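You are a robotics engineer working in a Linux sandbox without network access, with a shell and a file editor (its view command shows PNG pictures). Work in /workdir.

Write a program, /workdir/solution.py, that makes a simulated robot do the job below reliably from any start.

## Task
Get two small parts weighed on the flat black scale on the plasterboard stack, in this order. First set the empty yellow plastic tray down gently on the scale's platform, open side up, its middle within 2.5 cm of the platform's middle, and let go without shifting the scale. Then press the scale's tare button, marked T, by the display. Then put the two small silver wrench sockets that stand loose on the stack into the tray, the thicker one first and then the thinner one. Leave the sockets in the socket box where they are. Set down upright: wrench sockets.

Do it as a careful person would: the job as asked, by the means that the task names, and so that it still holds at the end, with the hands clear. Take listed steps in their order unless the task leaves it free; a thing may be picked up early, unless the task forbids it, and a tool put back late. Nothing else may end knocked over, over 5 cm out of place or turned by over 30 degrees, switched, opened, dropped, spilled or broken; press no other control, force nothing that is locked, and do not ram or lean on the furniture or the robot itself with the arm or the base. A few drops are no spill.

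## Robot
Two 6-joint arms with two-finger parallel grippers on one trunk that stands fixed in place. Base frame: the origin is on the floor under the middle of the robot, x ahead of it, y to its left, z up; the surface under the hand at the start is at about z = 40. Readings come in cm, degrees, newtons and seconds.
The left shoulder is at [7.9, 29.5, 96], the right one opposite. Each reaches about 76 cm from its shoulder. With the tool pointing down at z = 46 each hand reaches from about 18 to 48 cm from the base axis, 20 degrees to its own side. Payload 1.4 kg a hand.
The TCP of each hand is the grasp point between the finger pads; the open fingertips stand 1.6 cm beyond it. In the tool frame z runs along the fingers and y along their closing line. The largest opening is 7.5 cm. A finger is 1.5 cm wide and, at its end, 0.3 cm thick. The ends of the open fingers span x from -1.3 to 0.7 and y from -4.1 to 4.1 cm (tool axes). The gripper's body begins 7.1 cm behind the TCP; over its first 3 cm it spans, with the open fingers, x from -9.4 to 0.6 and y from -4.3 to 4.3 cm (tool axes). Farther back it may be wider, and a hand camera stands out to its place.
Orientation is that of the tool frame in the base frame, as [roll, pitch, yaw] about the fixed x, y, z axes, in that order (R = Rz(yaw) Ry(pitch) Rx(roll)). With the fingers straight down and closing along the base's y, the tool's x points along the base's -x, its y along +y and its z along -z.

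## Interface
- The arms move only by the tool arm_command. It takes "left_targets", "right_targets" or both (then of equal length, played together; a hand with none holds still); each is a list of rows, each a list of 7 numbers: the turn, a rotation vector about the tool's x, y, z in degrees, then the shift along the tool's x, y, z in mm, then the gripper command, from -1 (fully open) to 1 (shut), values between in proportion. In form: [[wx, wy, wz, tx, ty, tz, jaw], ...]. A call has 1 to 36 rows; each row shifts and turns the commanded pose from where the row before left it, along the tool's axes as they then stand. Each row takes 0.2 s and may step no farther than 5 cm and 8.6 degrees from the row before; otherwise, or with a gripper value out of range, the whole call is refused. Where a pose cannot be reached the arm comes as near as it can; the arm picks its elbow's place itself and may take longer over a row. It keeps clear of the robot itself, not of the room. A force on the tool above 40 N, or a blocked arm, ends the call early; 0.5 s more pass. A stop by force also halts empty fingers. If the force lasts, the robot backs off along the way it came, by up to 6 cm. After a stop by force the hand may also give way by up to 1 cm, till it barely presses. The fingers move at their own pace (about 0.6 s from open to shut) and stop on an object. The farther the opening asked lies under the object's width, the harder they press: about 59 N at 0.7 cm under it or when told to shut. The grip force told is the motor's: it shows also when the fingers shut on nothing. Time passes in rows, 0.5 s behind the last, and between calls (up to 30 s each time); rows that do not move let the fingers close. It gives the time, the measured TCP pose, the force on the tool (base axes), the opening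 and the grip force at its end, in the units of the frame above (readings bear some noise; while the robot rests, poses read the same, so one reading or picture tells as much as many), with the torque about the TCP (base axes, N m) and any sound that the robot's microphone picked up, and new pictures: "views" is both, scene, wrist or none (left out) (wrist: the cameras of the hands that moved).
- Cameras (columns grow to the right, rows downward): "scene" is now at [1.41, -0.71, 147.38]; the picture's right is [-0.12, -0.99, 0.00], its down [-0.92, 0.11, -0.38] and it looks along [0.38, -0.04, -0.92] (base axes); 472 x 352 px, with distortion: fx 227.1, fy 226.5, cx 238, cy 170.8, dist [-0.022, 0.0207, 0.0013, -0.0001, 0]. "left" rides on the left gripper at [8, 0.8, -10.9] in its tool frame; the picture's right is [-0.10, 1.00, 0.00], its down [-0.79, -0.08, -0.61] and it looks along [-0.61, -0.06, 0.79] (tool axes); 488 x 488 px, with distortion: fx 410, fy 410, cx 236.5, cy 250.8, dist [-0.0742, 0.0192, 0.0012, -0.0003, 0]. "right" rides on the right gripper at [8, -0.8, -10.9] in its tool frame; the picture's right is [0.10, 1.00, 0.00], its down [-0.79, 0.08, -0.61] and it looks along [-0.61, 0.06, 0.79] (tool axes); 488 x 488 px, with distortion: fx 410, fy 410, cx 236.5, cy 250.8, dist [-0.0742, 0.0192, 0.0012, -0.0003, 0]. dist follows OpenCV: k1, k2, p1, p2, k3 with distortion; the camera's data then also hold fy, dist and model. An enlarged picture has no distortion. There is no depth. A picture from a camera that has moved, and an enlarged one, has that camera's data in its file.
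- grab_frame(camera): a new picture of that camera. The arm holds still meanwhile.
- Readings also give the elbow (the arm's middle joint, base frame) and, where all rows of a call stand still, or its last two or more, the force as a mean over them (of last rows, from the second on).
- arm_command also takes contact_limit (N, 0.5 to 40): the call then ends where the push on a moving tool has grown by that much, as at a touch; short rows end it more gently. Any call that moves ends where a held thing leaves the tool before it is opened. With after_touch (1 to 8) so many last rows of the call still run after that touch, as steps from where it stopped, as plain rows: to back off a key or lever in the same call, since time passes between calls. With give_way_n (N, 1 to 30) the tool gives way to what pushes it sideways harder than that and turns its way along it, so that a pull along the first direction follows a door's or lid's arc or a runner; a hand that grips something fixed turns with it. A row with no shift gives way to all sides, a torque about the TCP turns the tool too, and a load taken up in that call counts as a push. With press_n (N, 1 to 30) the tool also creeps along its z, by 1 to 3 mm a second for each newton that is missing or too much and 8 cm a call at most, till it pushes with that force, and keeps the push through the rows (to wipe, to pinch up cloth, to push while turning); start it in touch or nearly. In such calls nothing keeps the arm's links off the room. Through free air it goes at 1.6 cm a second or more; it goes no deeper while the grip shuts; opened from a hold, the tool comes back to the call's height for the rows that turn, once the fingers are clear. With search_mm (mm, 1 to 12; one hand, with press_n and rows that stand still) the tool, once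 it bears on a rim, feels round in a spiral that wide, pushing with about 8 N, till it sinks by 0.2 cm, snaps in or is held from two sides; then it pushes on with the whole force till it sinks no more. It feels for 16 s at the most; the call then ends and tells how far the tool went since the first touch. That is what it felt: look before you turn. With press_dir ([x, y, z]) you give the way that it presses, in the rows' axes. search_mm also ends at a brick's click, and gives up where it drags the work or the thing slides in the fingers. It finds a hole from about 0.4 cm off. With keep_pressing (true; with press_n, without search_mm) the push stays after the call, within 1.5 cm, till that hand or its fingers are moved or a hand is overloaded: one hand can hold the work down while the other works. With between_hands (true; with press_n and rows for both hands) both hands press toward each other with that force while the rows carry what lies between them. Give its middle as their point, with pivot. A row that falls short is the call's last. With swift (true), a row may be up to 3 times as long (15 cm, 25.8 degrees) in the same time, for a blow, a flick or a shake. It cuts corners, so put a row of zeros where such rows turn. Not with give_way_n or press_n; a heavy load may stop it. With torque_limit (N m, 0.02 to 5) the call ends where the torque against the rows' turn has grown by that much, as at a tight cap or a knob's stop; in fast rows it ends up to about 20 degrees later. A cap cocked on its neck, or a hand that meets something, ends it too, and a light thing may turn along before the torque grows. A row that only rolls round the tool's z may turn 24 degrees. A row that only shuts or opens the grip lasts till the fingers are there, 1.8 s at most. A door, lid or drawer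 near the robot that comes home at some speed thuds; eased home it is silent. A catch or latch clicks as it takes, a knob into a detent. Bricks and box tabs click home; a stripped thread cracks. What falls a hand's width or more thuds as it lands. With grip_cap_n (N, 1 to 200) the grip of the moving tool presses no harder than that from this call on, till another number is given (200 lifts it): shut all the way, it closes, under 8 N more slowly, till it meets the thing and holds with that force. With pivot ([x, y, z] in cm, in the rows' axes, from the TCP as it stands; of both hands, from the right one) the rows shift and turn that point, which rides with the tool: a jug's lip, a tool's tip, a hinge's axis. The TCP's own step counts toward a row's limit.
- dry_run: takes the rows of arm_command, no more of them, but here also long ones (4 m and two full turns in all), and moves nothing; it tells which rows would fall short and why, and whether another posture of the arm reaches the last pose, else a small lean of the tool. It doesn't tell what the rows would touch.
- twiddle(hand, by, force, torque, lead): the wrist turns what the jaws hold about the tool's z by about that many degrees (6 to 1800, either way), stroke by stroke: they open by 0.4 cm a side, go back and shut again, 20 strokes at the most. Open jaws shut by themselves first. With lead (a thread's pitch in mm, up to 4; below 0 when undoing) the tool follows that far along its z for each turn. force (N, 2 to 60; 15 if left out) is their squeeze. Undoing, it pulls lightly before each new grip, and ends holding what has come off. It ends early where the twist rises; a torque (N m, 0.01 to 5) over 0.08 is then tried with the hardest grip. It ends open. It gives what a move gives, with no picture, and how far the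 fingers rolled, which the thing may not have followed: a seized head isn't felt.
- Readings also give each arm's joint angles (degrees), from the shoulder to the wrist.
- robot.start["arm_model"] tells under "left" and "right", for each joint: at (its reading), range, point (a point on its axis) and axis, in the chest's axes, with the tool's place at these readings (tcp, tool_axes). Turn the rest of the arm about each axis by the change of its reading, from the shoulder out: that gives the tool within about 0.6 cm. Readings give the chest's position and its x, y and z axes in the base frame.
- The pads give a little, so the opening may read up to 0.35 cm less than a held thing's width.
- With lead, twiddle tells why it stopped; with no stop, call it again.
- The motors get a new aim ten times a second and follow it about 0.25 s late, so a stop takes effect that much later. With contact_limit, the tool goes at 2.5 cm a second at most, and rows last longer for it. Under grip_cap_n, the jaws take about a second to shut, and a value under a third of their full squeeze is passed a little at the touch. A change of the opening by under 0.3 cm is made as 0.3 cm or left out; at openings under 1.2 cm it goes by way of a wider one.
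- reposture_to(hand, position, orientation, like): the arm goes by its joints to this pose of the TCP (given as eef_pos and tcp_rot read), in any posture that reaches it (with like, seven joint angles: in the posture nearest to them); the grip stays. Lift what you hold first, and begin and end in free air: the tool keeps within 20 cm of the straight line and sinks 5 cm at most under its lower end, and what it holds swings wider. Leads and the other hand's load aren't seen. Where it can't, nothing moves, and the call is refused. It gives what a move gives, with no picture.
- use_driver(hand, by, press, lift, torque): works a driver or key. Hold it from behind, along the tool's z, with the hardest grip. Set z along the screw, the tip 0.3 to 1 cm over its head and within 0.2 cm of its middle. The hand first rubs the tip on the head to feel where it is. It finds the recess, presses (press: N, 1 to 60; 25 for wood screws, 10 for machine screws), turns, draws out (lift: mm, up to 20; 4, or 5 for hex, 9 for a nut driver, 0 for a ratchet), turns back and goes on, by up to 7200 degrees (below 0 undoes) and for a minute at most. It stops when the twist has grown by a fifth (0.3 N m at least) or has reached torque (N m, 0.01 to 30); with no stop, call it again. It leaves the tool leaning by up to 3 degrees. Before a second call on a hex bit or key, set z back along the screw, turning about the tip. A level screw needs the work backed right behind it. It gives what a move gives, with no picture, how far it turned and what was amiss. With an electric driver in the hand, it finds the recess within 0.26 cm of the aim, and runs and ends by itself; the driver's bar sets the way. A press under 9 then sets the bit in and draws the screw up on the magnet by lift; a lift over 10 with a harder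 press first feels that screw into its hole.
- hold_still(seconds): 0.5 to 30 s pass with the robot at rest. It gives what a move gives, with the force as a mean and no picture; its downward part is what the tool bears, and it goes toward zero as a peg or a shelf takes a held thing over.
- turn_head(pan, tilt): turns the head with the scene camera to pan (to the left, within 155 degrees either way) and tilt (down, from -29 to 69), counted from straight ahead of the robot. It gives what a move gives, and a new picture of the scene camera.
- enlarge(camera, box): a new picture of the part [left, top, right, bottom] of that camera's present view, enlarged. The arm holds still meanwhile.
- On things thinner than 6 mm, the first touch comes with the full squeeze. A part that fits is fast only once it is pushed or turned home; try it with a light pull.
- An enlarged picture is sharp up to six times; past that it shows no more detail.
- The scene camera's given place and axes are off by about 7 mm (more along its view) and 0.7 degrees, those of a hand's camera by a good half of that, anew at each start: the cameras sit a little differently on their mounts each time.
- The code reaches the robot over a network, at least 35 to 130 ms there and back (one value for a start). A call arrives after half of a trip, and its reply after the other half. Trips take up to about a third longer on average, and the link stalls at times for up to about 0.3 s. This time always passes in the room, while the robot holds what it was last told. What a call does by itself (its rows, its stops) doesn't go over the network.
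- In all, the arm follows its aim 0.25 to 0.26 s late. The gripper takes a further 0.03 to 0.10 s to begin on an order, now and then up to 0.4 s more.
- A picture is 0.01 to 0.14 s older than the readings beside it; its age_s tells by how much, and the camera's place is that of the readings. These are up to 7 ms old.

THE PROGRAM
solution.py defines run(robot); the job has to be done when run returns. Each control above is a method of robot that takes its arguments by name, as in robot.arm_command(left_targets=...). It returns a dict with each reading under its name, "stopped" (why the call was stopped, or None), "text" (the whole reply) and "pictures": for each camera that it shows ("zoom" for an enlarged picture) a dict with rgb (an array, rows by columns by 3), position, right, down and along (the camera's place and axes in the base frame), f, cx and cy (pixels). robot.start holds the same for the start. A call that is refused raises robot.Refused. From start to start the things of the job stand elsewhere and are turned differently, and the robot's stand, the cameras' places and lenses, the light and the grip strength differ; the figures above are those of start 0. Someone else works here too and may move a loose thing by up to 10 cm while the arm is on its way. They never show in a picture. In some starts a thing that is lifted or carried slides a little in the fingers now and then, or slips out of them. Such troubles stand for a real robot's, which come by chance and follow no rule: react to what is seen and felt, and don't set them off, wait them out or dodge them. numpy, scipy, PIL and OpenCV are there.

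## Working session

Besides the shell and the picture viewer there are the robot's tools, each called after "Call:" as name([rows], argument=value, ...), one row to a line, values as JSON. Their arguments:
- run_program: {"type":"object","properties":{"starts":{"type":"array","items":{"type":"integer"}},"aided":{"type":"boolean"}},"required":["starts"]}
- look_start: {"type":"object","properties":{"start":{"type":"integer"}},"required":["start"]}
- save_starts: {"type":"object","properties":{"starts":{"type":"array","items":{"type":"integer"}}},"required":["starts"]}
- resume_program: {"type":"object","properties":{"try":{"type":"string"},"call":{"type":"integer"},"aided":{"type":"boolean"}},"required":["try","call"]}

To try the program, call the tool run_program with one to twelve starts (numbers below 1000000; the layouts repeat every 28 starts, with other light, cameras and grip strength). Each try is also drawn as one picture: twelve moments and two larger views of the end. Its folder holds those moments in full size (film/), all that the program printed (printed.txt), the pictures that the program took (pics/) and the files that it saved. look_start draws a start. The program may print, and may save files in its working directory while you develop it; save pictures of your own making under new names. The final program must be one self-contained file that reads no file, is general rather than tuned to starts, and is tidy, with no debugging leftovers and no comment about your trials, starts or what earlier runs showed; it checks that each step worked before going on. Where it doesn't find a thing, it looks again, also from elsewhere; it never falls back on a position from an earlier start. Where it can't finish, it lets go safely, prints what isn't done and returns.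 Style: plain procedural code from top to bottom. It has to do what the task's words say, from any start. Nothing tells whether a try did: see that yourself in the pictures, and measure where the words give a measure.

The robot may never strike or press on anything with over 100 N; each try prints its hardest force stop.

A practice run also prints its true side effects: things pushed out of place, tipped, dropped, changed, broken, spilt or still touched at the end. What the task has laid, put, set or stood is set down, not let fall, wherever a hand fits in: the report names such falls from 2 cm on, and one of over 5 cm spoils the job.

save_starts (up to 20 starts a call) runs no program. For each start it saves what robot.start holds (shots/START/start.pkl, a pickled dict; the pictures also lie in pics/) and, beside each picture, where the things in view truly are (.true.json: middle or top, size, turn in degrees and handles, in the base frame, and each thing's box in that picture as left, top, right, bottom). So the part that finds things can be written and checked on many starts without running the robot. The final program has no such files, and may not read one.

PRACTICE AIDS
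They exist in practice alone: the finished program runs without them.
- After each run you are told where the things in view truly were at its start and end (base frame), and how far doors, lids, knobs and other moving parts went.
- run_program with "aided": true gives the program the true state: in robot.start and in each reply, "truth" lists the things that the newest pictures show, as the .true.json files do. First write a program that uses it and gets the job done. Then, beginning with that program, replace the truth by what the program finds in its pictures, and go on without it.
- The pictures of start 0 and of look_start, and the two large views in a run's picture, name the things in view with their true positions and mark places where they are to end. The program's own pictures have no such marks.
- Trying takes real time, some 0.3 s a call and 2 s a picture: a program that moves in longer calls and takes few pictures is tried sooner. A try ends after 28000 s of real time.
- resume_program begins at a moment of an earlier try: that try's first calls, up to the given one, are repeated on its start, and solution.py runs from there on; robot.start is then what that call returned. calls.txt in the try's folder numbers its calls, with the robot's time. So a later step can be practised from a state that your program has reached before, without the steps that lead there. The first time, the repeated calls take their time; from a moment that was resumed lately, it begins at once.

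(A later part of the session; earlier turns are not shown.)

```bash
cd /workdir && cat src/a_base.py
```

```text
"""Set the yellow tray on the scale, press tare, then stand the two loose sockets in the tray.

Lengths are in cm and angles in degrees. A "place" is a pair (position, rotation matrix) in the
base frame. The head camera finds the things; a hand's own camera guides the last centimetres,
because the arm's readings are only roughly true. Things are measured by fitting the outlines of
simple shapes to the pictures.
"""
import itertools

import cv2
import numpy as np
from scipy.optimize import lsq_linear
from scipy.spatial.transform import Rotation

UP = np.array([0.0, 0.0, 1.0])
BOARD = 40.0                            # height of the stack's top
ORIGIN = np.zeros(3), np.eye(3)
SIDE = {"left": 1, "right": -1}
JOINTS = [0, 1, 3, 4, 5, 6]             # the entries of the joint readings that move
BACKLASH = np.array([0.2, 0.7, 0.3, 0.35, 0.25, 0.2])   # how far each joint trails its command
SPARES = (4.0, 3.2, 2.5, 1.9, 1.4, 0.8, 0.0, -1.0)   # reach to keep in reserve: a stretched arm strays

TRAY_HALF = np.array([7.0, 10.0])       # the tray's frame: middle of its underside, y lengthwise
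TRAY_HEIGHT = 4.5
TRAY_FLOOR = 0.4
TRAY_SHIFT = np.array([-0.9, -1.45, 0.0])  # toward the robot and away from the button
NEAREST = 42.0                          # the tray is slid no nearer than this, for the stack's edge
PLATFORM = BOARD + 1.8                  # the scale's frame: middle of its platform, y to the display
SCALE_MIDDLE = np.array([0.0, 1.8])
SCALE_HALF = np.array([8.5, 11.0])
DISPLAY = np.array([0.0, 10.4, 0.0])
DISPLAY_HALF = np.array([3.0, 1.2])
BUTTON = np.array([-5.4, 10.4, 0.3])
SOCKET_HEIGHT = 2.6
SOCKET_WIDTHS = (2.6, 2.3)

FULL_OPENING = 7.5
FINGERTIP = np.array([0.6, 0.0, 1.65])  # in the tool frame: the corner that is lowest when the tool leans
PAD = np.array([-0.2, 0.0, 0.6])        # the point between the pads that goes on a socket's axis
# The outline of a finger as its camera sees it: (x, distance from the pad's face, z) in the tool frame.
FINGER = np.array([[0.6, 1.1, -1.9], [0.6, 0.7, -0.9], [0.6, 0.55, 0.0], [0.6, 0.27, 1.62],
                   [0.6, 0.0, 1.68], [-0.55, 0.0, 1.62], [-1.2, 0.0, 1.25], [-1.95, 0.0, 0.25]])


class Stuck(Exception):
    """A step that could not be done."""


def give_up(reason):
    raise Stuck(reason)


# ---------------------------------------------------------------- geometry

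def turn(vector):
    return cv2.Rodrigues(np.radians(np.asarray(vector, float)))[0]


def turn_vector(rotation):
    return Rotation.from_matrix(rotation).as_rotvec(degrees=True)


def yaw(angle):
    return turn([0, 0, angle])


def heading_of(vector):
    return np.degrees(np.arctan2(vector[1], vector[0]))


def tool_axes(heading, lean, sideways=0.0):
    """Fingers down, leaning toward the heading and to its left; the camera trails behind."""
    return yaw(heading) @ turn([sideways, 0, 0]) @ turn([0, -lean, 0]) @ np.diag([-1.0, 1.0, -1.0])


def outward(place, points):
    return np.asarray(points, float) @ place[1].T + place[0]


def inward(place, points):
    return (np.asarray(points, float) - place[0]) @ place[1]


def compose(frame, place):
    """A place that is given in a frame, in the base's terms."""
    return outward(frame, place[0]), frame[1] @ place[1]


def relative(frame, place):
    """A place in the terms of a frame."""
    return inward(frame, place[0]), frame[1].T @ place[1]


def shifted(place, shift):
    return place[0] + shift, place[1]


def grid(*axes):
    return np.stack(np.meshgrid(*axes, indexing="ij"), -1).reshape(-1, len(axes))


def span(reach, step):
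    return np.arange(-reach, reach + step / 2, step)


def slab(half, radius, z, middle=(0.0, 0.0)):
    """Points round a level rectangle with rounded corners."""
    angles = np.radians(np.linspace(0, 90, 9))
    inner = np.asarray(half, float) - radius
    arc = inner + radius * np.c_[np.cos(angles), np.sin(angles)]
    steps = np.linspace(0, 1, 6, endpoint=False)
    quarter = np.r_[arc, np.c_[np.full(6, half[0]), steps * inner[1]], np.c_[steps * inner[0], np.full(6, half[1])]]
    points = np.concatenate([quarter * signs for signs in itertools.product((1, -1), repeat=2)])
    return np.c_[points + middle[:2], np.full(len(points), z)]


def disc(width, z):
    return slab((width / 2, width / 2), width / 2, z)


# A shape is a list of convex parts: (points, 1 if the part is brighter than what is round it, else -1).
# Outlines more than 0.5 below a shape's origin are left out: shadows and reflections blur them.
TRAY_SHAPE = [(np.r_[slab(TRAY_HALF, 1.0, TRAY_HEIGHT), slab(TRAY_HALF - 0.1, 1.0, 0.5),
                     slab(TRAY_HALF - 0.5, 0.8, 0.0)], 1)]
PANEL_SHAPE = [(slab(DISPLAY_HALF, 0.0, 0.0, DISPLAY), 1),
               (slab((0.38, 0.09), 0.0, BUTTON[2], BUTTON + [0, -0.38, 0]), 1),
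               (slab((0.1, 0.46), 0.0, BUTTON[2], BUTTON), 1)]
SCALE_SHAPE = PANEL_SHAPE + [(np.r_[slab(SCALE_HALF - 0.13, 1.8, -0.1, SCALE_MIDDLE),
                                    slab(SCALE_HALF - 0.2, 1.8, -1.6, SCALE_MIDDLE)], -1)]


def socket_shape(width, lowest, margin):
    """A socket from that height up, grown by a margin, in a frame at the middle of its foot."""
    return [(np.r_[disc(width + 2 * margin, lowest - margin), disc(width + 2 * margin, SOCKET_HEIGHT - 0.12),
                   disc(width - 0.2, SOCKET_HEIGHT + margin)], 1)]


# ---------------------------------------------------------------- arms

def forward(arm, angles):
    """The tool's place at these joint angles, and how it shifts and turns with each of them."""
    frame, spins, pivots = (arm["chest"], np.eye(3)), [], []
    for axis, point, change in zip(arm["axis"], arm["point"], angles - arm["at"]):
        spins.append(frame[1] @ axis)
        pivots.append(outward(frame, point))
        turned = frame[1] @ turn(axis * change)
        frame = pivots[-1] - turned @ point, turned
    place = compose(frame, arm["tool"])
    return place, np.r_[np.cross(spins, place[0] - np.array(pivots)).T, 15 * np.transpose(spins)]


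def solve(arm, place, angles):
    """Joint angles, near the given ones, that bring the tool as near as can be to a place; and the miss in cm."""
    for _ in range(25):
        (position, rotation), slopes = forward(arm, angles)
        miss = np.r_[place[0] - position, 15 * cv2.Rodrigues(place[1] @ rotation.T)[0].ravel()]
        room = np.radians(np.clip([arm["low"] - angles, arm["high"] - angles], -25, 25))
        step = lsq_linear(np.r_[slopes, np.eye(6)], np.r_[miss, np.zeros(6)], room, method="bvls").x
        angles = angles + np.degrees(step)
        if np.abs(step).max() < 2e-4:
            break
    return angles, np.linalg.norm(miss)


def read_place(bot, hand):
    readings = bot["readings"]
    return (np.array(readings[hand + "_eef_pos"], float),
            Rotation.from_euler("xyz", readings[hand + "_tcp_rot"], degrees=True).as_matrix())


def read_angles(bot, hand):
    return solve(bot[hand], read_place(bot, hand), np.array(bot["readings"][hand + "_joint angles"])[JOINTS])[0]


def hand_place(bot, hand):
    """The tool's place as read, put right by the error that the cameras have found."""
    return compose(read_place(bot, hand), bot[hand]["error"])


def align(bot, hand, seen, known):
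    """Learn a hand's error from a thing that, going by the hand, is at seen, while it is known to be elsewhere."""
    bot[hand]["error"] = relative(read_place(bot, hand), compose(known, relative(seen, hand_place(bot, hand))))


def as_read(bot, hand, place):
    return compose(place, relative(bot[hand]["error"], ORIGIN))


def reachable(bot, hand, place, spare):
    """Whether the hand can take this place with so much reach to spare, or, below zero, to lack."""
    arm, goal = bot[hand], as_read(bot, hand, place)
    away = goal[0] - arm["shoulder"]
    return all(solve(arm, shifted(goal, extra * away / np.linalg.norm(away)), arm["at"])[1] < 0.05
               for extra in (spare, min(spare, 0)))


def opening_of(bot, hand):
    return bot["readings"][hand + "_grip_width"]


def play(bot, hand, rows, **options):
    """Run rows of six numbers with the present opening; tell whether they ran to their end."""
    arm = bot[hand]
    rows = [[float(value) for value in row] + [1 - 2 * arm["opening"] / FULL_OPENING] for row in rows]
    for first in range(0, len(rows), 36):
        bot["readings"] = bot["robot"].arm_command(**{hand + "_targets": rows[first:first + 36]}, **options)
        if bot["readings"]["stopped"]:
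            arm["command"] = read_angles(bot, hand)
            return False
    angles = read_angles(bot, hand)
    arm["command"] = angles + np.clip(arm["command"] - angles, -BACKLASH, BACKLASH)
    return True


def move(bot, hand, place, speed=2.5):
    """Go straight to a place at about so many cm a row, leading each joint by as much as it trails.

    Where the joints have to turn far for a short way, the move is slowed, or the arm would swing.
    A hand that is held up on its way down is taken back. Tells whether the move went well.
    """
    arm, start, angles = bot[hand], read_place(bot, hand), read_angles(bot, hand)
    goal = as_read(bot, hand, place)
    shift, spin = relative(start, goal)
    spin, sweep = turn_vector(spin), np.abs(solve(arm, goal, angles)[0] - angles).max()
    count = int(np.ceil(max(np.linalg.norm(shift) / speed, np.linalg.norm(spin) / min(2.5 * speed, 5.0),
                            sweep / max(1.5 * speed, 1.0), 2)))
    shares = (1 - np.cos(np.linspace(0, np.pi, count + 1))) / 2
    rows, first_command = [], arm["command"]
    commanded = forward(arm, first_command)[0]
    for share, stride in zip(shares[1:], np.diff(shares)):
        before, angles = angles, solve(arm, compose(start, (share * shift, turn(share * spin))), angles)[0]
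        arm["command"] = angles + BACKLASH * np.clip((angles - before) / stride / 0.12, -1, 1)
        last, commanded = commanded, forward(arm, arm["command"])[0]
        step = relative(last, commanded)
        row = np.r_[turn_vector(step[1]), 10 * step[0]]
        parts = int(max(np.linalg.norm(row[:3]) / 8.5, np.linalg.norm(row[3:]) / 49)) + 1
        rows += [row / parts] * parts
    if not play(bot, hand, rows):
        return False
    if read_place(bot, hand)[0][2] < commanded[0][2] + 3.2:
        return True
    print('held up')  # DEV
    arm["command"] = first_command
    play(bot, hand, -np.array(rows[::-1]))
    return False


def nudge(bot, hand, shift, speed=1.0):
    return move(bot, hand, shifted(hand_place(bot, hand), shift), speed)


def lower(bot, hand, place, speed):
    """Go down to a place, and once more if the arm has stopped well above it."""
    move(bot, hand, place, speed)
    if hand_place(bot, hand)[0][2] > place[0][2] + 1.0:
        move(bot, hand, place, speed)


def grip(bot, hand, opening, **options):
    bot[hand]["opening"] = float(np.clip(opening, 0, FULL_OPENING))
    play(bot, hand, np.zeros((2, 6)), **options)
    return opening_of(bot, hand)


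def press_down(bot, hand, force, rows=5):
    """Let the hand creep straight down until it bears on something with about that force."""
    direction = read_place(bot, hand)[1].T @ -UP
    play(bot, hand, np.zeros((rows, 6)), press_n=force, press_dir=[float(value) for value in direction])


def yielding(bot, hand, point):
    """The way that the hand gives for each cm that it is pushed up. A thing set down along it is not dragged."""
    away = point - bot[hand]["shoulder"]
    return np.r_[-away[2] * away[:2] / (away[:2] @ away[:2]), 1.0]


def retrace(bot, hand, trail):
    """Carry a thing back through the places that the hand has read on its way."""
    bot[hand]["error"] = ORIGIN
    for place in trail[::-1]:
        move(bot, hand, place, 0.8)


def overhead(place):
    """A waypoint above a place that is clear of the things on the stack and of the robot's shoulder."""
    position = place[0] - 5 * place[1][:, 2]
    return np.array([max(position[0], 34), position[1], max(place[0][2], BOARD + 17)]), place[1]


def park(bot, hand):
    """Rise clear of everything and wait at the side, out of the head camera's way."""
    if hand_place(bot, hand)[0][2] < BOARD + 16:
        move(bot, hand, overhead(hand_place(bot, hand)), 2.0)
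    move(bot, hand, (np.array([30, 45 * SIDE[hand], BOARD + 32]), tool_axes(0, 0)), 3.0)


# ---------------------------------------------------------------- pictures

def view_of(picture):
    """A picture without distortion, with its camera's place and lens."""
    lens = np.array([[picture["f"], 0, picture["cx"]], [0, picture.get("fy", picture["f"]), picture["cy"]], [0, 0, 1.0]])
    rgb = np.ascontiguousarray(picture["rgb"])
    if "dist" in picture:
        rgb = cv2.undistort(rgb, lens, np.array(picture["dist"], float))
    rotation = Rotation.from_matrix(np.transpose([picture["right"], picture["down"], picture["along"]])).as_matrix()
    return {"rgb": rgb.astype(np.float32), "lens": lens, "place": (np.array(picture["position"], float), rotation)}


def project(view, points):
    seen = inward(view["place"], points)
    return seen[..., :2] / np.maximum(seen[..., 2:], 0.1) * np.diag(view["lens"])[:2] + view["lens"][:2, 2]


def sample(image, pixels):
    flat = pixels.reshape(-1, 2).astype(np.float32)
    padded = np.resize(flat, (len(flat) // 1000 + 1, 1000, 2))
    values = cv2.remap(image, padded, None, cv2.INTER_LINEAR, borderMode=cv2.BORDER_REPLICATE)
    return values.reshape(-1, *image.shape[2:])[:len(flat)].reshape(pixels.shape[:-1] + image.shape[2:])


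def box_round(view, points):
    """The box of the picture's own proportions that holds these points, for an enlargement."""
    size = np.array(view["rgb"].shape[1::-1])
    pixels = project(view, points)
    half = size / 2 * np.clip((np.ptp(pixels, axis=0) / size).max(), 1 / 6, 1)
    middle = np.clip((pixels.min(0) + pixels.max(0)) / 2, half, size - half)
    return [int(value) for value in np.r_[middle - half, middle + half]]


def head_view(bot, middle, half):
    """An enlarged picture from the head of the square round a point."""
    box = box_round(bot["scene"], middle + np.c_[grid([-1, 1], [-1, 1]) * half, np.zeros(4)])
    view = view_of(bot["robot"].enlarge(camera="scene", box=box)["pictures"]["zoom"])
    return dict(view, place=compose(view["place"], (bot["head offset"] * UP, np.eye(3))))


def camera_place(bot, hand):
    return compose(hand_place(bot, hand), bot[hand]["mount"])


def hand_view(bot, hand, points=None):
    """A picture from a hand, enlarged round the points if any are given, with the fingers masked."""
    if points is None:
        view = view_of(bot["robot"].grab_frame(camera=hand)["pictures"][hand])
    else:
        box = box_round(dict(bot[hand]["view"], place=camera_place(bot, hand)), points)
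        view = view_of(bot["robot"].enlarge(camera=hand, box=box)["pictures"]["zoom"])
    view["place"] = camera_place(bot, hand)
    view["hidden"] = np.zeros(view["rgb"].shape[:2], np.uint8)
    bulk = np.r_[FINGER, [[0.6, 2.9, -5.5], [0.6, 0.0, -5.5], [-8.0, 0.0, -7.0], [-8.0, 2.9, -7.0]]]
    for side in (1, -1):
        corners = (bulk + [0, opening_of(bot, hand) / 2, 0]) * [1, side, 1]
        pixels = project(view, outward(hand_place(bot, hand), corners)).astype(np.int32)
        cv2.fillConvexPoly(view["hidden"], cv2.convexHull(pixels), 1)
    view["hidden"] = cv2.dilate(view["hidden"], np.ones((13, 13), np.uint8))
    return view


def top_view(view, image, middle, half, step):
    """The image as seen from straight above at the middle's height, and the point under each pixel."""
    xs, ys = span(half[0], step), span(half[1], step)
    points = (middle + grid(xs, ys, [0.0])).reshape(len(xs), len(ys), 3)
    return sample(image, project(view, points)), points


def blur(image, width):
    return cv2.GaussianBlur(image, (0, 0), width)


def lightness(view):
    return blur(np.log(view["rgb"].mean(2) + 12), 0.8)


def yellowness(view):
    """From 0 on the board to 1 on the tray."""
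    red, green, blue = cv2.split(blur(view["rgb"], 0.8))
    return np.clip(((np.minimum(red, green) - blue) / (red + green + blue + 20) - 0.08) / 0.14, 0, 1)


def glitter(view, level, gap):
    """From 0 on plain surfaces to 1 on edges so many times sharper than the grain, with gaps between them filled."""
    slopes = np.gradient(blur(lightness(view), 0.5))
    sharp = np.minimum(np.hypot(*slopes), np.hypot(*[slope - blur(slope, 4) for slope in slopes]))
    edges = np.clip(sharp / (level * max(0.004, float(np.median(sharp)))) - 0.5, 0, 1)
    brush = cv2.getStructuringElement(cv2.MORPH_ELLIPSE, (int(gap) | 1, int(gap) | 1))
    return blur(cv2.morphologyEx(edges, cv2.MORPH_CLOSE, brush), 0.8)


def outline(view, shape, place, spacing=4.0):
    """Visible points on the outlines of a shape's parts: in its frame, as pixels, and the way to the darker side."""
    found = []
    for corners, sign in shape:
        corners = corners[inward(view["place"], outward(place, corners))[:, 2] > 2]
        if len(corners) < 3:
            continue
        pixels = project(view, outward(place, corners))
        ring = cv2.convexHull(pixels.astype(np.float32), returnPoints=False)[:, 0]
        edges = pixels[np.roll(ring, -1)] - pixels[ring]
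        lengths = np.linalg.norm(edges, axis=1) + 1e-9
        marks = np.arange(0, lengths.sum(), max(spacing, lengths.sum() / 1500))
        index = np.searchsorted(np.cumsum(lengths), marks, side="right")
        share = ((np.cumsum(lengths)[index] - marks) / lengths[index])[:, None]
        points = share * corners[ring[index]] + (1 - share) * corners[np.roll(ring, -1)[index]]
        found.append(np.c_[points, sign * edges[index, ::-1] * [1, -1] / lengths[index, None]])
    found = np.concatenate(found) if found else np.zeros((0, 5))
    pixels = project(view, outward(place, found[:, :3]))
    keep = ((pixels > 6) & (pixels < np.array(view["rgb"].shape[1::-1]) - 7)).all(1) & (found[:, 2] > -0.5)
    if "hidden" in view:
        keep &= sample(view["hidden"], pixels) == 0
    return found[keep, :3], pixels[keep], found[keep, 3:]


def contrasts(view, image, shape, place, shifts, width, most):
    """For each shift of the shape, how well its outline parts bright from dark, from -1 to 1."""
    points, _, normals = outline(view, shape, place)
    if len(points) < 10:
        return np.zeros(len(shifts))
    every = len(points) // 80 + 1
    pixels = project(view, outward(place, points[::every]) + shifts[:, None])
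    across = width * normals[::every]
    return np.clip((sample(image, pixels - across) - sample(image, pixels + across)) / most, -1, 1).mean(1)


def seek(view, image, shape, place, shifts, width, most):
    return place[0] + shifts[contrasts(view, image, shape, place, shifts, width, most).argmax()], place[1]


def fit(view, image, shape, place, spread, reaches, least):
    """Move a shape until its outline lies on the image's edges.

    The spread tells how far it may shift along and turn about each base axis. The edges are
    sought within the given reaches (pixels), one after the other, and must be as steep as least.
    Returns the new place and the share of the visible outline that lies on an edge.
    """
    def moved(change):
        return place[0] + change[:3] * spread[:3], turn(change[3:] * spread[3:]) @ place[1]

    spread, change, support = np.array(spread, float), np.zeros(6), 0.0
    for reach in reaches:
        points, pixels, normals = outline(view, shape, moved(change))
        if len(points) < 12:
            return moved(change), 0.0
        steps = span(reach, 0.5)
        slopes = -2 * np.gradient(sample(image, pixels[:, None] + steps[:, None] * normals[:, None]), axis=1)
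        slopes = cv2.blur(slopes, (3, 1))
        edges = pixels + steps[(slopes * (1 - 0.4 * (steps / reach) ** 2)).argmax(1), None] * normals
        steep = slopes.max(1) > least

        def misses(trial):
            return ((project(view, outward(moved(trial), points)) - edges) * normals).sum(1)

        for _ in range(4):
            miss = misses(change)
            gains = np.transpose([(misses(change + 1e-3 * unit) - miss) / 1e-3 for unit in np.eye(6)])
            weights = steep / (1 + (miss / (0.3 * reach)) ** 2) / 9
            change = change - np.linalg.solve(gains.T * weights @ gains + np.eye(6), gains.T @ (weights * miss) + change)
        support = float(np.mean(steep & (np.abs(misses(change)) < 2.0)))
    return moved(change), support


def calibrate_mount(bot, hand, views):
    """Find where a hand's camera truly sits from the open fingers, which stay put in its pictures."""
    lights = [lightness(view) for view in views]
    line = np.concatenate([np.linspace(a, b, 6, endpoint=False) for a, b in zip(FINGER, FINGER[1:])])
    view = dict(views[0], place=bot[hand]["mount"])
    shift, worst = np.zeros(3), 0.0
    for reach, step in ((1.2, 0.1), (0.12, 0.02)):
        shifts = shift + grid(*[span(reach, step)] * 3)
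        scores = []
        for side in (1, -1):
            points = (line + [0, FULL_OPENING / 2, 0]) * [1, side, 1]
            along = np.gradient(project(view, points), axis=0)
            across = 1.5 * side * along[:, ::-1] * [-1, 1] / np.linalg.norm(along, axis=1, keepdims=True)
            pixels = project(view, points - shifts[:, None])
            steps = [np.tanh((sample(light, pixels + across) - sample(light, pixels - across)) / 0.6) for light in lights]
            scores.append(np.max(np.mean(steps, axis=2), axis=0))
        best = np.argmax(scores[0] + scores[1] - 0.01 * (shifts ** 2).sum(1))
        shift, worst = shifts[best], min(scores[0][best], scores[1][best])
    return shift, worst
```

```bash
cd /workdir && cat src/b_find.py
```

```text
# ---------------------------------------------------------------- finding things from the head

def blobs(mask, points, smallest):
    """Middle, long side, short side and heading of the long side of each patch in a top view."""
    count, labels = cv2.connectedComponents(mask.astype(np.uint8))
    found = []
    for label in np.nonzero(np.bincount(labels.ravel(), minlength=count)[1:] >= smallest)[0] + 1:
        middle, sides, angle = cv2.minAreaRect(points[labels == label][:, :2].astype(np.float32))
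        found.append((np.array(middle), max(sides), min(sides), angle + 90 * (sides[1] > sides[0])))
    return found


def without_tray(view):
    hidden = cv2.dilate((yellowness(view) > 0.5).astype(np.uint8), np.ones((5, 5), np.uint8))
    return dict(view, hidden=np.maximum(hidden, view.get("hidden", hidden)))


def spot_scale(view, middle, half):
    """The scale's place, from its pale display and white T on the black top, or None."""
    light = lightness(view)
    view = without_tray(view)
    top, points = top_view(view, np.where(view["hidden"] > 0, np.percentile(light, 2), light).astype(np.float32),
                           np.r_[middle[:2], PLATFORM], half, 0.15)
    pale = cv2.morphologyEx(top, cv2.MORPH_TOPHAT, np.ones((23, 23), np.uint8)) > 0.55
    best, best_score = None, 0.65
    for centre, length, width, angle in blobs(pale, points, 200):
        if abs(length - 2 * DISPLAY_HALF[0]) > 1.0 or not 1.4 < width < 3.2:
            continue
        for rotation in (yaw(angle), yaw(angle + 180)):
            place = np.r_[centre, PLATFORM] - rotation @ DISPLAY, rotation
            letter = sample(top, (outward(place, BUTTON + grid(span(0.4, 0.2), span(0.4, 0.2), [0])) - points[0, 0])[:, 1::-1] / 0.15)
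            place, support = fit(view, light, SCALE_SHAPE, place, [1, 1, 0.01, 0.01, 0.01, 5], (6, 4, 3), 0.04)
            if np.ptp(letter) > 0.3 and support > best_score:
                best, best_score = place, support
    return best


def spot_tray(view, middle, half):
    """The place of the yellow patch that has the tray's size, standing at the middle's height, or None."""
    yellow = yellowness(view)
    top, points = top_view(view, yellow, middle + TRAY_HEIGHT * UP, half, 0.3)
    best, best_score = None, 0.5
    for centre, length, width, angle in blobs(top > 0.5, points, 1200):
        if not (16 < length < 26 and 11 < width < 20):
            continue
        place = np.r_[centre, middle[2]], yaw(angle % 180 - 90)
        place, support = fit(view, yellow, TRAY_SHAPE, place, [3, 3, 0.01, 0.01, 0.01, 10], (20, 12, 6, 3), 0.08)
        if support > best_score:
            best, best_score = place, support
    return best


def face(bot, pan, tilt):
    if bot.get("head") != (pan, tilt):
        bot["readings"] = bot["robot"].turn_head(pan=pan, tilt=tilt)
        bot["scene"] = view_of(bot["readings"]["pictures"]["scene"])
        bot["head"] = pan, tilt


def search(bot, spot):
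    """Find the scale or the tray in a wide picture, from one side after another, and measure it in a close one."""
    for pan, tilt, middle in ((0, 66, [48, 0]), (-30, 62, [48, -35]), (30, 62, [48, 35]), (0, 56, [65, 0])):
        face(bot, pan, tilt)
        middle, half = np.r_[middle, BOARD], np.array([28, 52])
        place = spot(head_view(bot, middle, half * [1, 0.9]), middle, half)
        if place is not None:
            place = spot(head_view(bot, place[0], 15), np.r_[place[0][:2], ground_at(bot, place[0])], (18, 18))
        if place is not None:
            return place
    return None


def ground_at(bot, point):
    """The height of the scale or of the board, whichever lies under a point."""
    return PLATFORM if "scale" in bot and beyond(bot["scale"], SCALE_MIDDLE, SCALE_HALF, point) < 0 else BOARD


def find_scale(bot):
    """Find the scale, and from its known size how far along its view the head camera truly sits."""
    bot["scale"] = search(bot, spot_scale) or give_up("the scale was not found")
    view = head_view(bot, bot["scale"][0], 15)
    seen, support = fit(view, lightness(view), SCALE_SHAPE, bot["scale"], [4, 4, 4, 0.01, 0.01, 2], (8, 6, 4, 3), 0.04)
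    if support > 0.7:
        bot["head offset"] = (bot["scale"][0] - seen[0]) @ view["place"][1][:, 2]


def survey(bot):
    """Measure the scale and the tray afresh. Returns the close picture of the scale."""
    face(bot, 0, 66)
    view = head_view(bot, bot["scale"][0], 17)
    scale, support = fit(without_tray(view), lightness(view), SCALE_SHAPE, bot["scale"],
                         [1, 1, 0.01, 0.01, 0.01, 3], (12, 8, 6, 4, 3), 0.04)
    if support < 0.55:
        scale = search(bot, spot_scale) or give_up("the scale was not found")
        view = head_view(bot, scale[0], 17)
    bot["scale"] = scale
    tray = spot_tray(view, scale[0], (16, 22))
    if tray is None or np.linalg.norm(tray[0] - scale[0]) > 6:
        tray = search(bot, spot_tray) or give_up("the tray was not found")
    bot["tray"] = tray
    return view


def shows_zero(view, scale):
    """Whether the display's text is as short as "0 g"."""
    points = outward(scale, DISPLAY + grid(span(2.8, 0.05), span(0.45, 0.15) + 0.15, [0]))
    light = sample(lightness(view), project(view, points)).reshape(-1, 7)
    ink = np.percentile(light, 75) - light.min(1)
    columns = np.nonzero(ink > max(0.45 * ink.max(), 0.15))[0]
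    print('display', round(float(ink.max()), 2), len(columns) and round(np.ptp(columns) * 0.05, 2))  # DEV
    return len(columns) > 0 and 2.0 < 0.05 * np.ptp(columns) < 3.4


def follow_tray(view, guess, spread, least):
    """The tray's place near a guess, or None. The spread tells how unsure its position, height and tilt are."""
    yellow = yellowness(view)
    sideways, height, tilt = spread
    sought = seek(view, yellow, TRAY_SHAPE, guess, grid(span(4, 0.4), span(4, 0.4), [0]), 6, 0.7)
    fits = [fit(view, yellow, TRAY_SHAPE, place, [sideways, sideways, height, tilt, tilt, 5], wide + (20, 12, 6, 4, 3), 0.08)
            for place, wide in itertools.product((guess, sought), ((), (50, 35)))]
    best = max(support for _, support in fits)
    print('tray support', np.round([support for _, support in fits], 2))  # DEV
    return next(place for place, support in fits if support > best - 0.03) if best > least else None


def follow_socket(view, guess, width, reach):
    """A socket's place near a guess, from its polished mouth and then its whole outline, or None."""
    pixel = inward(view["place"], guess[0])[2] / view["lens"][0, 0]
    size = width / pixel
    image, mouth = glitter(view, 5, size / 5), socket_shape(width, SOCKET_HEIGHT - 0.15, 1.5 * pixel)
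    place = seek(view, image, mouth, guess, grid(span(reach, 0.2), span(reach, 0.2), span(1.5, 0.75)), size / 10, 0.7)
    place, first = fit(view, image, mouth, place, [2, 2, 2, 3, 3, 0.01], size * np.array([0.2, 0.12, 0.06, 0.04]), 0.08)
    place, second = fit(view, glitter(view, 3, 7), socket_shape(width, -0.03, 1.5 * pixel), place,
                        [1, 1, 1, 4, 4, 0.01], (10, 6, 4, 3), 0.06)
    print('socket support', round(first, 2), round(second, 2), turn_vector(place[1] @ guess[1].T).round(1))  # DEV
    return place if first > 0.3 and second > 0.45 else None


def spot_sockets(view, middle, half, ground, least):
    """Foot and bore of each socket that stands on the ground's height: a round dark hole in a bright rim."""
    step, bores = 0.08, np.arange(1.2, 2.4, 0.08)
    top, points = top_view(view, lightness(view), np.r_[middle[:2], ground + SOCKET_HEIGHT], half, step)
    slopes = np.array(np.gradient(top)) / step
    slopes /= np.linalg.norm(slopes, axis=0) + 0.8
    offsets = np.array(np.meshgrid(span(1.6, step), span(1.6, step), indexing="ij"))
    distance = np.linalg.norm(offsets, axis=0) + 1e-6
    rings = [np.exp(-((distance - bore / 2) / 0.06) ** 2) for bore in bores]
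    scores = np.array([sum(cv2.filter2D(slope, -1, offset / distance * ring / ring.sum())
                           for slope, offset in zip(slopes, offsets)) for ring in rings])
    best, found = scores.max(0), []
    for row, column in np.argwhere((best == cv2.dilate(best, np.ones((25, 25)))) & (best > least)):
        bore = np.average(bores, weights=np.maximum(scores[:, row, column] - 0.7 * best[row, column], 0))
        pixel = project(view, points[row, column])
        if ((pixel > 20) & (pixel < np.array(view["rgb"].shape[1::-1]) - 20)).all():
            found.append((points[row, column] - SOCKET_HEIGHT * UP, bore))
            print('hole', found[-1][0].round(1), round(bore, 2), round(float(best[row, column]), 2))  # DEV
    return found


def beyond(place, middle, half, points):
    """How far points lie outside a level rectangle in a frame; negative within it."""
    excess = np.abs(inward(place, points)[..., :2] - middle) - half
    return np.linalg.norm(np.maximum(excess, 0), axis=-1) + np.minimum(excess.max(-1), 0)


def round_mouth(view, image, foot, width):
    """The image's median on a circle at the height of a socket's mouth."""
    return np.median(sample(image, project(view, foot + disc(width, SOCKET_HEIGHT))))


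def sockets_in_tray(bot):
    """The feet of the sockets that stand in the tray."""
    tray, view = bot["tray"], head_view(bot, bot["tray"][0], 12)
    return [foot for foot, _ in spot_sockets(view, tray[0], (13, 13), tray[0][2] + TRAY_FLOOR, 0.55)
            if beyond(tray, 0, TRAY_HALF, foot) < -1 and round_mouth(view, yellowness(view), foot, 1.6) < 0.4]


def loose_sockets(bot, wanted):
    """The feet of the sockets on the bare board, the widest bore first; the search spreads from beside the scale."""
    beside = outward(bot["scale"], [-9, 22, 0])
    tiles = sorted(grid([34, 54], [-45, -15, 15, 45], [BOARD]), key=lambda tile: np.linalg.norm(tile - beside))
    found = []
    for (pan, tilt), tile in itertools.product(((0, 66), (30, 62), (-30, 62)), [beside] + tiles):
        face(bot, pan, tilt)
        view = head_view(bot, tile, 12)
        warmth = np.log((view["rgb"][..., 0] + 12) / (view["rgb"][..., 2] + 12))
        for foot, bore in spot_sockets(view, tile, (16, 22), BOARD, 0.66):
            if (1.33 < bore < 2.05 and round_mouth(view, warmth, foot, 4.5) < np.median(warmth) + 0.19
                    and beyond(bot["scale"], SCALE_MIDDLE, SCALE_HALF, foot) > 0.5
                    and all(np.linalg.norm(foot - other[0]) > 2 for other in found)):
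                found.append((foot, bore))
        if len(found) >= wanted:
            break
    return [foot for foot, _ in sorted(found, key=lambda socket: -socket[1])]
```

```bash
cd /workdir && cat src/c_tray.py
```

```text
# ---------------------------------------------------------------- getting ready

def get_ready(robot):
    start = robot.start
    bot = {"robot": robot, "readings": start, "head offset": 0.0, "tared": False}
    for hand in SIDE:
        model, view = start["arm_model"][hand], view_of(start["pictures"][hand])
        arm = bot[hand] = {key: np.array(model[key], float)[JOINTS] for key in ("axis", "point", "at", "range")}
        arm["chest"] = np.array(start["chest position"], float)
        arm["shoulder"] = arm["chest"] + arm["point"][0]
        arm["tool"] = np.array(model["tcp"], float), Rotation.from_matrix(np.transpose(model["tool_axes"])).as_matrix()
        arm["low"], arm["high"] = arm["range"].T + np.outer([1, -1], [3, 1.0, 24, 3, 3, 3])
        arm["command"], arm["opening"], arm["error"] = arm["at"], FULL_OPENING, ORIGIN
        arm["view"], arm["mount"] = view, relative(read_place(bot, hand), view["place"])
    return bot


def calibrate(bot, hand):
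    """Look at the fingers against several backgrounds until both stand out."""
    views = [bot[hand]["view"]]
    for x, y, height in ((24, 22, 22), (28, 27, 19), (32, 32, 20), (36, 18, 26)):
        move(bot, hand, (np.array([x, y * SIDE[hand], BOARD + height]), tool_axes(0, 0)), 3.0)
        views.append(hand_view(bot, hand))
        shift, clearness = calibrate_mount(bot, hand, views)
        if clearness > 0.55:
            break
    if clearness > 0.25:
        bot[hand]["mount"] = shifted(bot[hand]["mount"], shift)


# ---------------------------------------------------------------- the tray

def tray_goal(bot, flipped):
    """The tray's place on the platform, a little off the middle so that the button stays free."""
    return compose(bot["scale"], (TRAY_SHIFT, yaw(180 * flipped)))


def tray_sits_well(bot):
    """Whether the tray is near the platform's middle and, until the scale is tared, clear of the button."""
    place = relative(bot["scale"], bot["tray"])
    offset, corners = np.linalg.norm(place[0][:2]), outward(place, slab(TRAY_HALF, 1.0, 0.0))
    print('tray in scale', place[0].round(2), round(heading_of(place[1][:, 0]), 1), true_tray())  # DEV
    if bot["tared"]:
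        return offset < 2.35
    return offset < 2.15 and corners[:, 1].max() < BUTTON[1] - 0.9


def plan_tray(bot):
    """A hand and a pinch on one wall (in the tray's frame) with which it reaches the tray and its goal, or None."""
    options = itertools.product(("right", "left"), (0, 180, 90, 270), (0.0, 2.0, 4.0), (20, 26, 31, 36, 41))
    options = sorted(options, key=lambda option: option[3] + 3 * option[2] + 30 * (option[1] % 180 > 0))
    for spare, (hand, heading, back, lean) in itertools.product(SPARES[:-2], options):
        across = np.abs(yaw(heading).T @ np.r_[TRAY_HALF, 0])[1]
        pinch = yaw(heading) @ [-back, SIDE[hand] * (across - 0.15), TRAY_HEIGHT - 1.0], tool_axes(heading, lean)
        flipped = (bot["scale"][1] @ pinch[1])[0, 2] < 0
        places = compose(bot["tray"], pinch), compose(tray_goal(bot, flipped), pinch)
        if all(place[1][0, 2] > -0.1 and reachable(bot, hand, place, spare) for place in places):
            print('spare', spare, hand, heading, back, lean)  # DEV
            return hand, pinch, flipped
    return None


def plan_draw(bot):
    """A hand, a place with its fingertips just inside the tray's near wall, and a free way toward the robot."""
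    tray = bot["tray"]
    heading = max((0, 90, 180, 270), key=lambda angle: (tray[1] @ yaw(angle))[0, 0])
    tip = yaw(heading) @ [2.0 - np.abs(yaw(heading).T @ np.r_[TRAY_HALF, 0])[0], 0, TRAY_HEIGHT - 1.2]
    corners = outward(tray, slab(TRAY_HALF, 1.0, 0.0))
    for length, spare, hand, lean in itertools.product((10, 7, 4), SPARES, SIDE, (26, 34, 42)):
        axes, pull = tool_axes(heading, lean), tray[1] @ yaw(heading) @ [-length, 0, 0]
        hook = compose(tray, (tip - axes @ FINGERTIP, axes))
        if ((tray[0] + pull)[0] > NEAREST and beyond(bot["scale"], SCALE_MIDDLE, SCALE_HALF, corners + pull).min() > 1
                and reachable(bot, hand, hook, spare)):
            print('draw', length, spare, hand, lean)  # DEV
            return hand, hook, pull
    give_up("the tray lies out of reach")


def close_in(bot, hand, place, rough=False):
    """Go to a place near the tray, putting the hand's error right by its pictures of the tray.

    Returns the last picture, or None if the hand was stopped or the tray is not where it should be.
    """
    before = bot[hand]["error"]
    for _ in range(3):
        if not move(bot, hand, place, 1.2):
            break
        view = hand_view(bot, hand)
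        seen = follow_tray(view, bot["tray"], (3, 1.5, 4) if rough else (1.5, 0.5, 1), 0.6)
        if seen is None:
            break
        align(bot, hand, seen, bot["tray"])
        print('on tray', error_of(bot, hand))  # DEV
        if np.linalg.norm(bot[hand]["error"][0] - before[0]) > (4.5 if rough else 3.0):
            break
        if rough or np.linalg.norm(hand_place(bot, hand)[0] - place[0]) < 1.3:
            return dict(view, place=camera_place(bot, hand))
    bot[hand]["error"] = before
    return None


def reach_rim(bot, hand, target, room):
    """Lead the open fingers to a place at the tray's rim, coming down from so far back; tell whether they got there."""
    ahead = yaw(heading_of(target[1][:, 2]))
    bot[hand]["opening"] = FULL_OPENING
    move(bot, hand, overhead(target))
    return all(close_in(bot, hand, shifted(target, ahead @ [-back, 0, height]), rough=height > 5)
               for back, height in ((room + 7, 7.5), (room, 4.0), (0, 0)))


def pinch_tray(bot, hand, pinch):
    """Bring the fingers down either side of the wall, clear of the near rim, and shut them."""
    target = compose(bot["tray"], pinch)
    if not reach_rim(bot, hand, target, 3.0 - 0.75 * np.abs(pinch[0][:2]).min()):
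        return False
    if np.linalg.norm(hand_place(bot, hand)[0] - target[0]) > 0.6:
        move(bot, hand, target, 1.0)
    grip(bot, hand, 2.0)
    grip(bot, hand, 0.0, grip_cap_n=200)
    return holds_tray(bot, hand)


def holds_tray(bot, hand):
    return 0.08 < opening_of(bot, hand) < 0.9


def watch_tray(bot, hand, hold, over_scale):
    """The carried tray's place as the head sees it; over the scale also how far its free end sags."""
    wrist = hand_place(bot, hand)
    guess = compose(wrist, relative(hold, ORIGIN))
    view = head_view(bot, guess[0], 17)
    tilted = follow_tray(view, guess, (3, 0.6, 5), 0.4) if over_scale else None
    if tilted is not None:
        sag = turn([np.clip(turn_vector(tilted[1] @ guess[1].T)[0], -6, 6), 0, 0])
        guess = wrist[0] + sag @ (guess[0] - wrist[0]), sag @ guess[1]
    return follow_tray(view, guess, (3, 0.01, 0.01), 0.4) or guess


def carry_tray(bot, hand, flipped):
    """Lift the pinched tray, bring it over the platform and lower it; the head camera checks each stage."""
    hold = relative(bot["tray"], hand_place(bot, hand))
    goal = tray_goal(bot, flipped)
    way = yielding(bot, hand, compose(goal, hold)[0])
    lifted = np.r_[bot["tray"][0][:2], PLATFORM + 2.8], bot["tray"][1]
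    stops = [lifted, ((lifted[0] + goal[0] + 2.6 * UP) / 2, goal[1]), shifted(goal, 2.4 * UP),
             shifted(goal, 0.7 * way + 0.8 * UP), shifted(goal, 0.7 * way)]
    trail = []
    for index, stop in enumerate(stops):
        trail.append(read_place(bot, hand))
        arrived = move(bot, hand, compose(stop, hold), 1.2 if index < 3 else 0.6)
        if not holds_tray(bot, hand):
            return
        if not arrived:
            retrace(bot, hand, trail)
            return
        tray = watch_tray(bot, hand, hold, index > 0)
        print('tray', (tray[0] - goal[0]).round(2), turn_vector(tray[1] @ goal[1].T).round(1), opening_of(bot, hand), true_tray())  # DEV
        hold = relative(tray, hand_place(bot, hand))
    lower(bot, hand, compose(goal, hold), 0.2)
    print('down', robot_truth(bot))  # DEV


def let_go(bot, hand, gap):
    """Ease the grip, open to so much more than the held width and rise straight out."""
    width = opening_of(bot, hand)
    if width < FULL_OPENING - 1:
        grip(bot, hand, width + 0.4)
        grip(bot, hand, width + gap)
    nudge(bot, hand, 5.5 * UP, 0.8)
    park(bot, hand)


def set_tray(bot):
    """Move the tray until the head sees it sit well on the platform. If it stands too far off, slide it nearer first."""
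    for _ in range(7):
        if tray_sits_well(bot):
            return
        plan = plan_tray(bot)
        if plan:
            hand, pinch, flipped = plan
            if pinch_tray(bot, hand, pinch):
                carry_tray(bot, hand, flipped)
        else:
            hand, hook, pull = plan_draw(bot)
            if reach_rim(bot, hand, hook, 0.0):
                nudge(bot, hand, pull)
        let_go(bot, hand, 2.0)
        bot[hand]["error"] = ORIGIN
        survey(bot)
    if not tray_sits_well(bot):
        give_up("the tray would not come to rest on the platform")


# ---------------------------------------------------------------- the tare button

def plan_button(bot):
    """Choose a hand and a pose with its shut fingers on the button, leaning away from the tray."""
    for spare, lean, hand in itertools.product(SPARES, (15, 21, 27, 33), SIDE):
        heading = 0 if bot["scale"][1][0, 0] > 0 else 180
        axes = tool_axes(heading, lean, -13 if heading == 0 else 13)
        touch = compose(bot["scale"], (BUTTON + [0, 0.1, 0] - axes @ FINGERTIP, axes))
        if reachable(bot, hand, shifted(touch, -0.8 * UP), spare):
            print('button plan', spare, lean, hand)  # DEV
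            return hand, touch
    give_up("the tare button lies out of reach")


def reach_button(bot, hand, touch):
    """Lead the shut fingers to just above the button by the hand's camera; tell whether they got there."""
    ahead = yaw(heading_of(touch[1][:, 2] * [1, 0, 0]))
    bot[hand]["opening"] = 0.0
    move(bot, hand, overhead(touch))
    for back, height in ((6, 7.0), (0, 3.0), (0, 1.0), (0, 0.7), (0, 0.5)):
        view = close_in(bot, hand, shifted(touch, ahead @ [-back, 0, height]), rough=height > 5)
        if view is None:
            return False
        view, light = without_tray(view), lightness(view)
        seen = seek(view, light, PANEL_SHAPE, bot["scale"], grid(span(1.2, 0.1), span(1.2, 0.1), [0]), 3, 0.5)
        seen, support = fit(view, light, PANEL_SHAPE, seen, [1, 1, 0.05, 0.01, 0.01, 0.01], (6, 4, 3), 0.04)
        if support > 0.5:
            align(bot, hand, seen, bot["scale"])
        off = hand_place(bot, hand)[0] - touch[0]
        print('button', round(support, 2), error_of(bot, hand), 'off', off.round(2))  # DEV
        if off[2] < 1.5 and np.linalg.norm(off[:2]) < (0.3 if height > 0.5 else 0.55):
            return True
    return False


def tare(bot):
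    """Press the button until the display shows zero; where it can't be read, the button's click must do."""
    clicks = 0
    for force in (3, 4, 6, 9, 12):
        hand, touch = plan_button(bot)
        if reach_button(bot, hand, touch):
            press_down(bot, hand, force, 6)
            clicks += "click" in bot["readings"]["text"]
            print('pressed', (hand_place(bot, hand)[0] - touch[0]).round(2), clicks)  # DEV
        nudge(bot, hand, 3 * UP)
        park(bot, hand)
        view = survey(bot)
        if not tray_sits_well(bot):
            set_tray(bot)
        elif shows_zero(view, bot["scale"]) or clicks > 1:
            bot["tared"] = True
            return
        bot[hand]["error"] = ORIGIN
    give_up("the display does not show zero")
```

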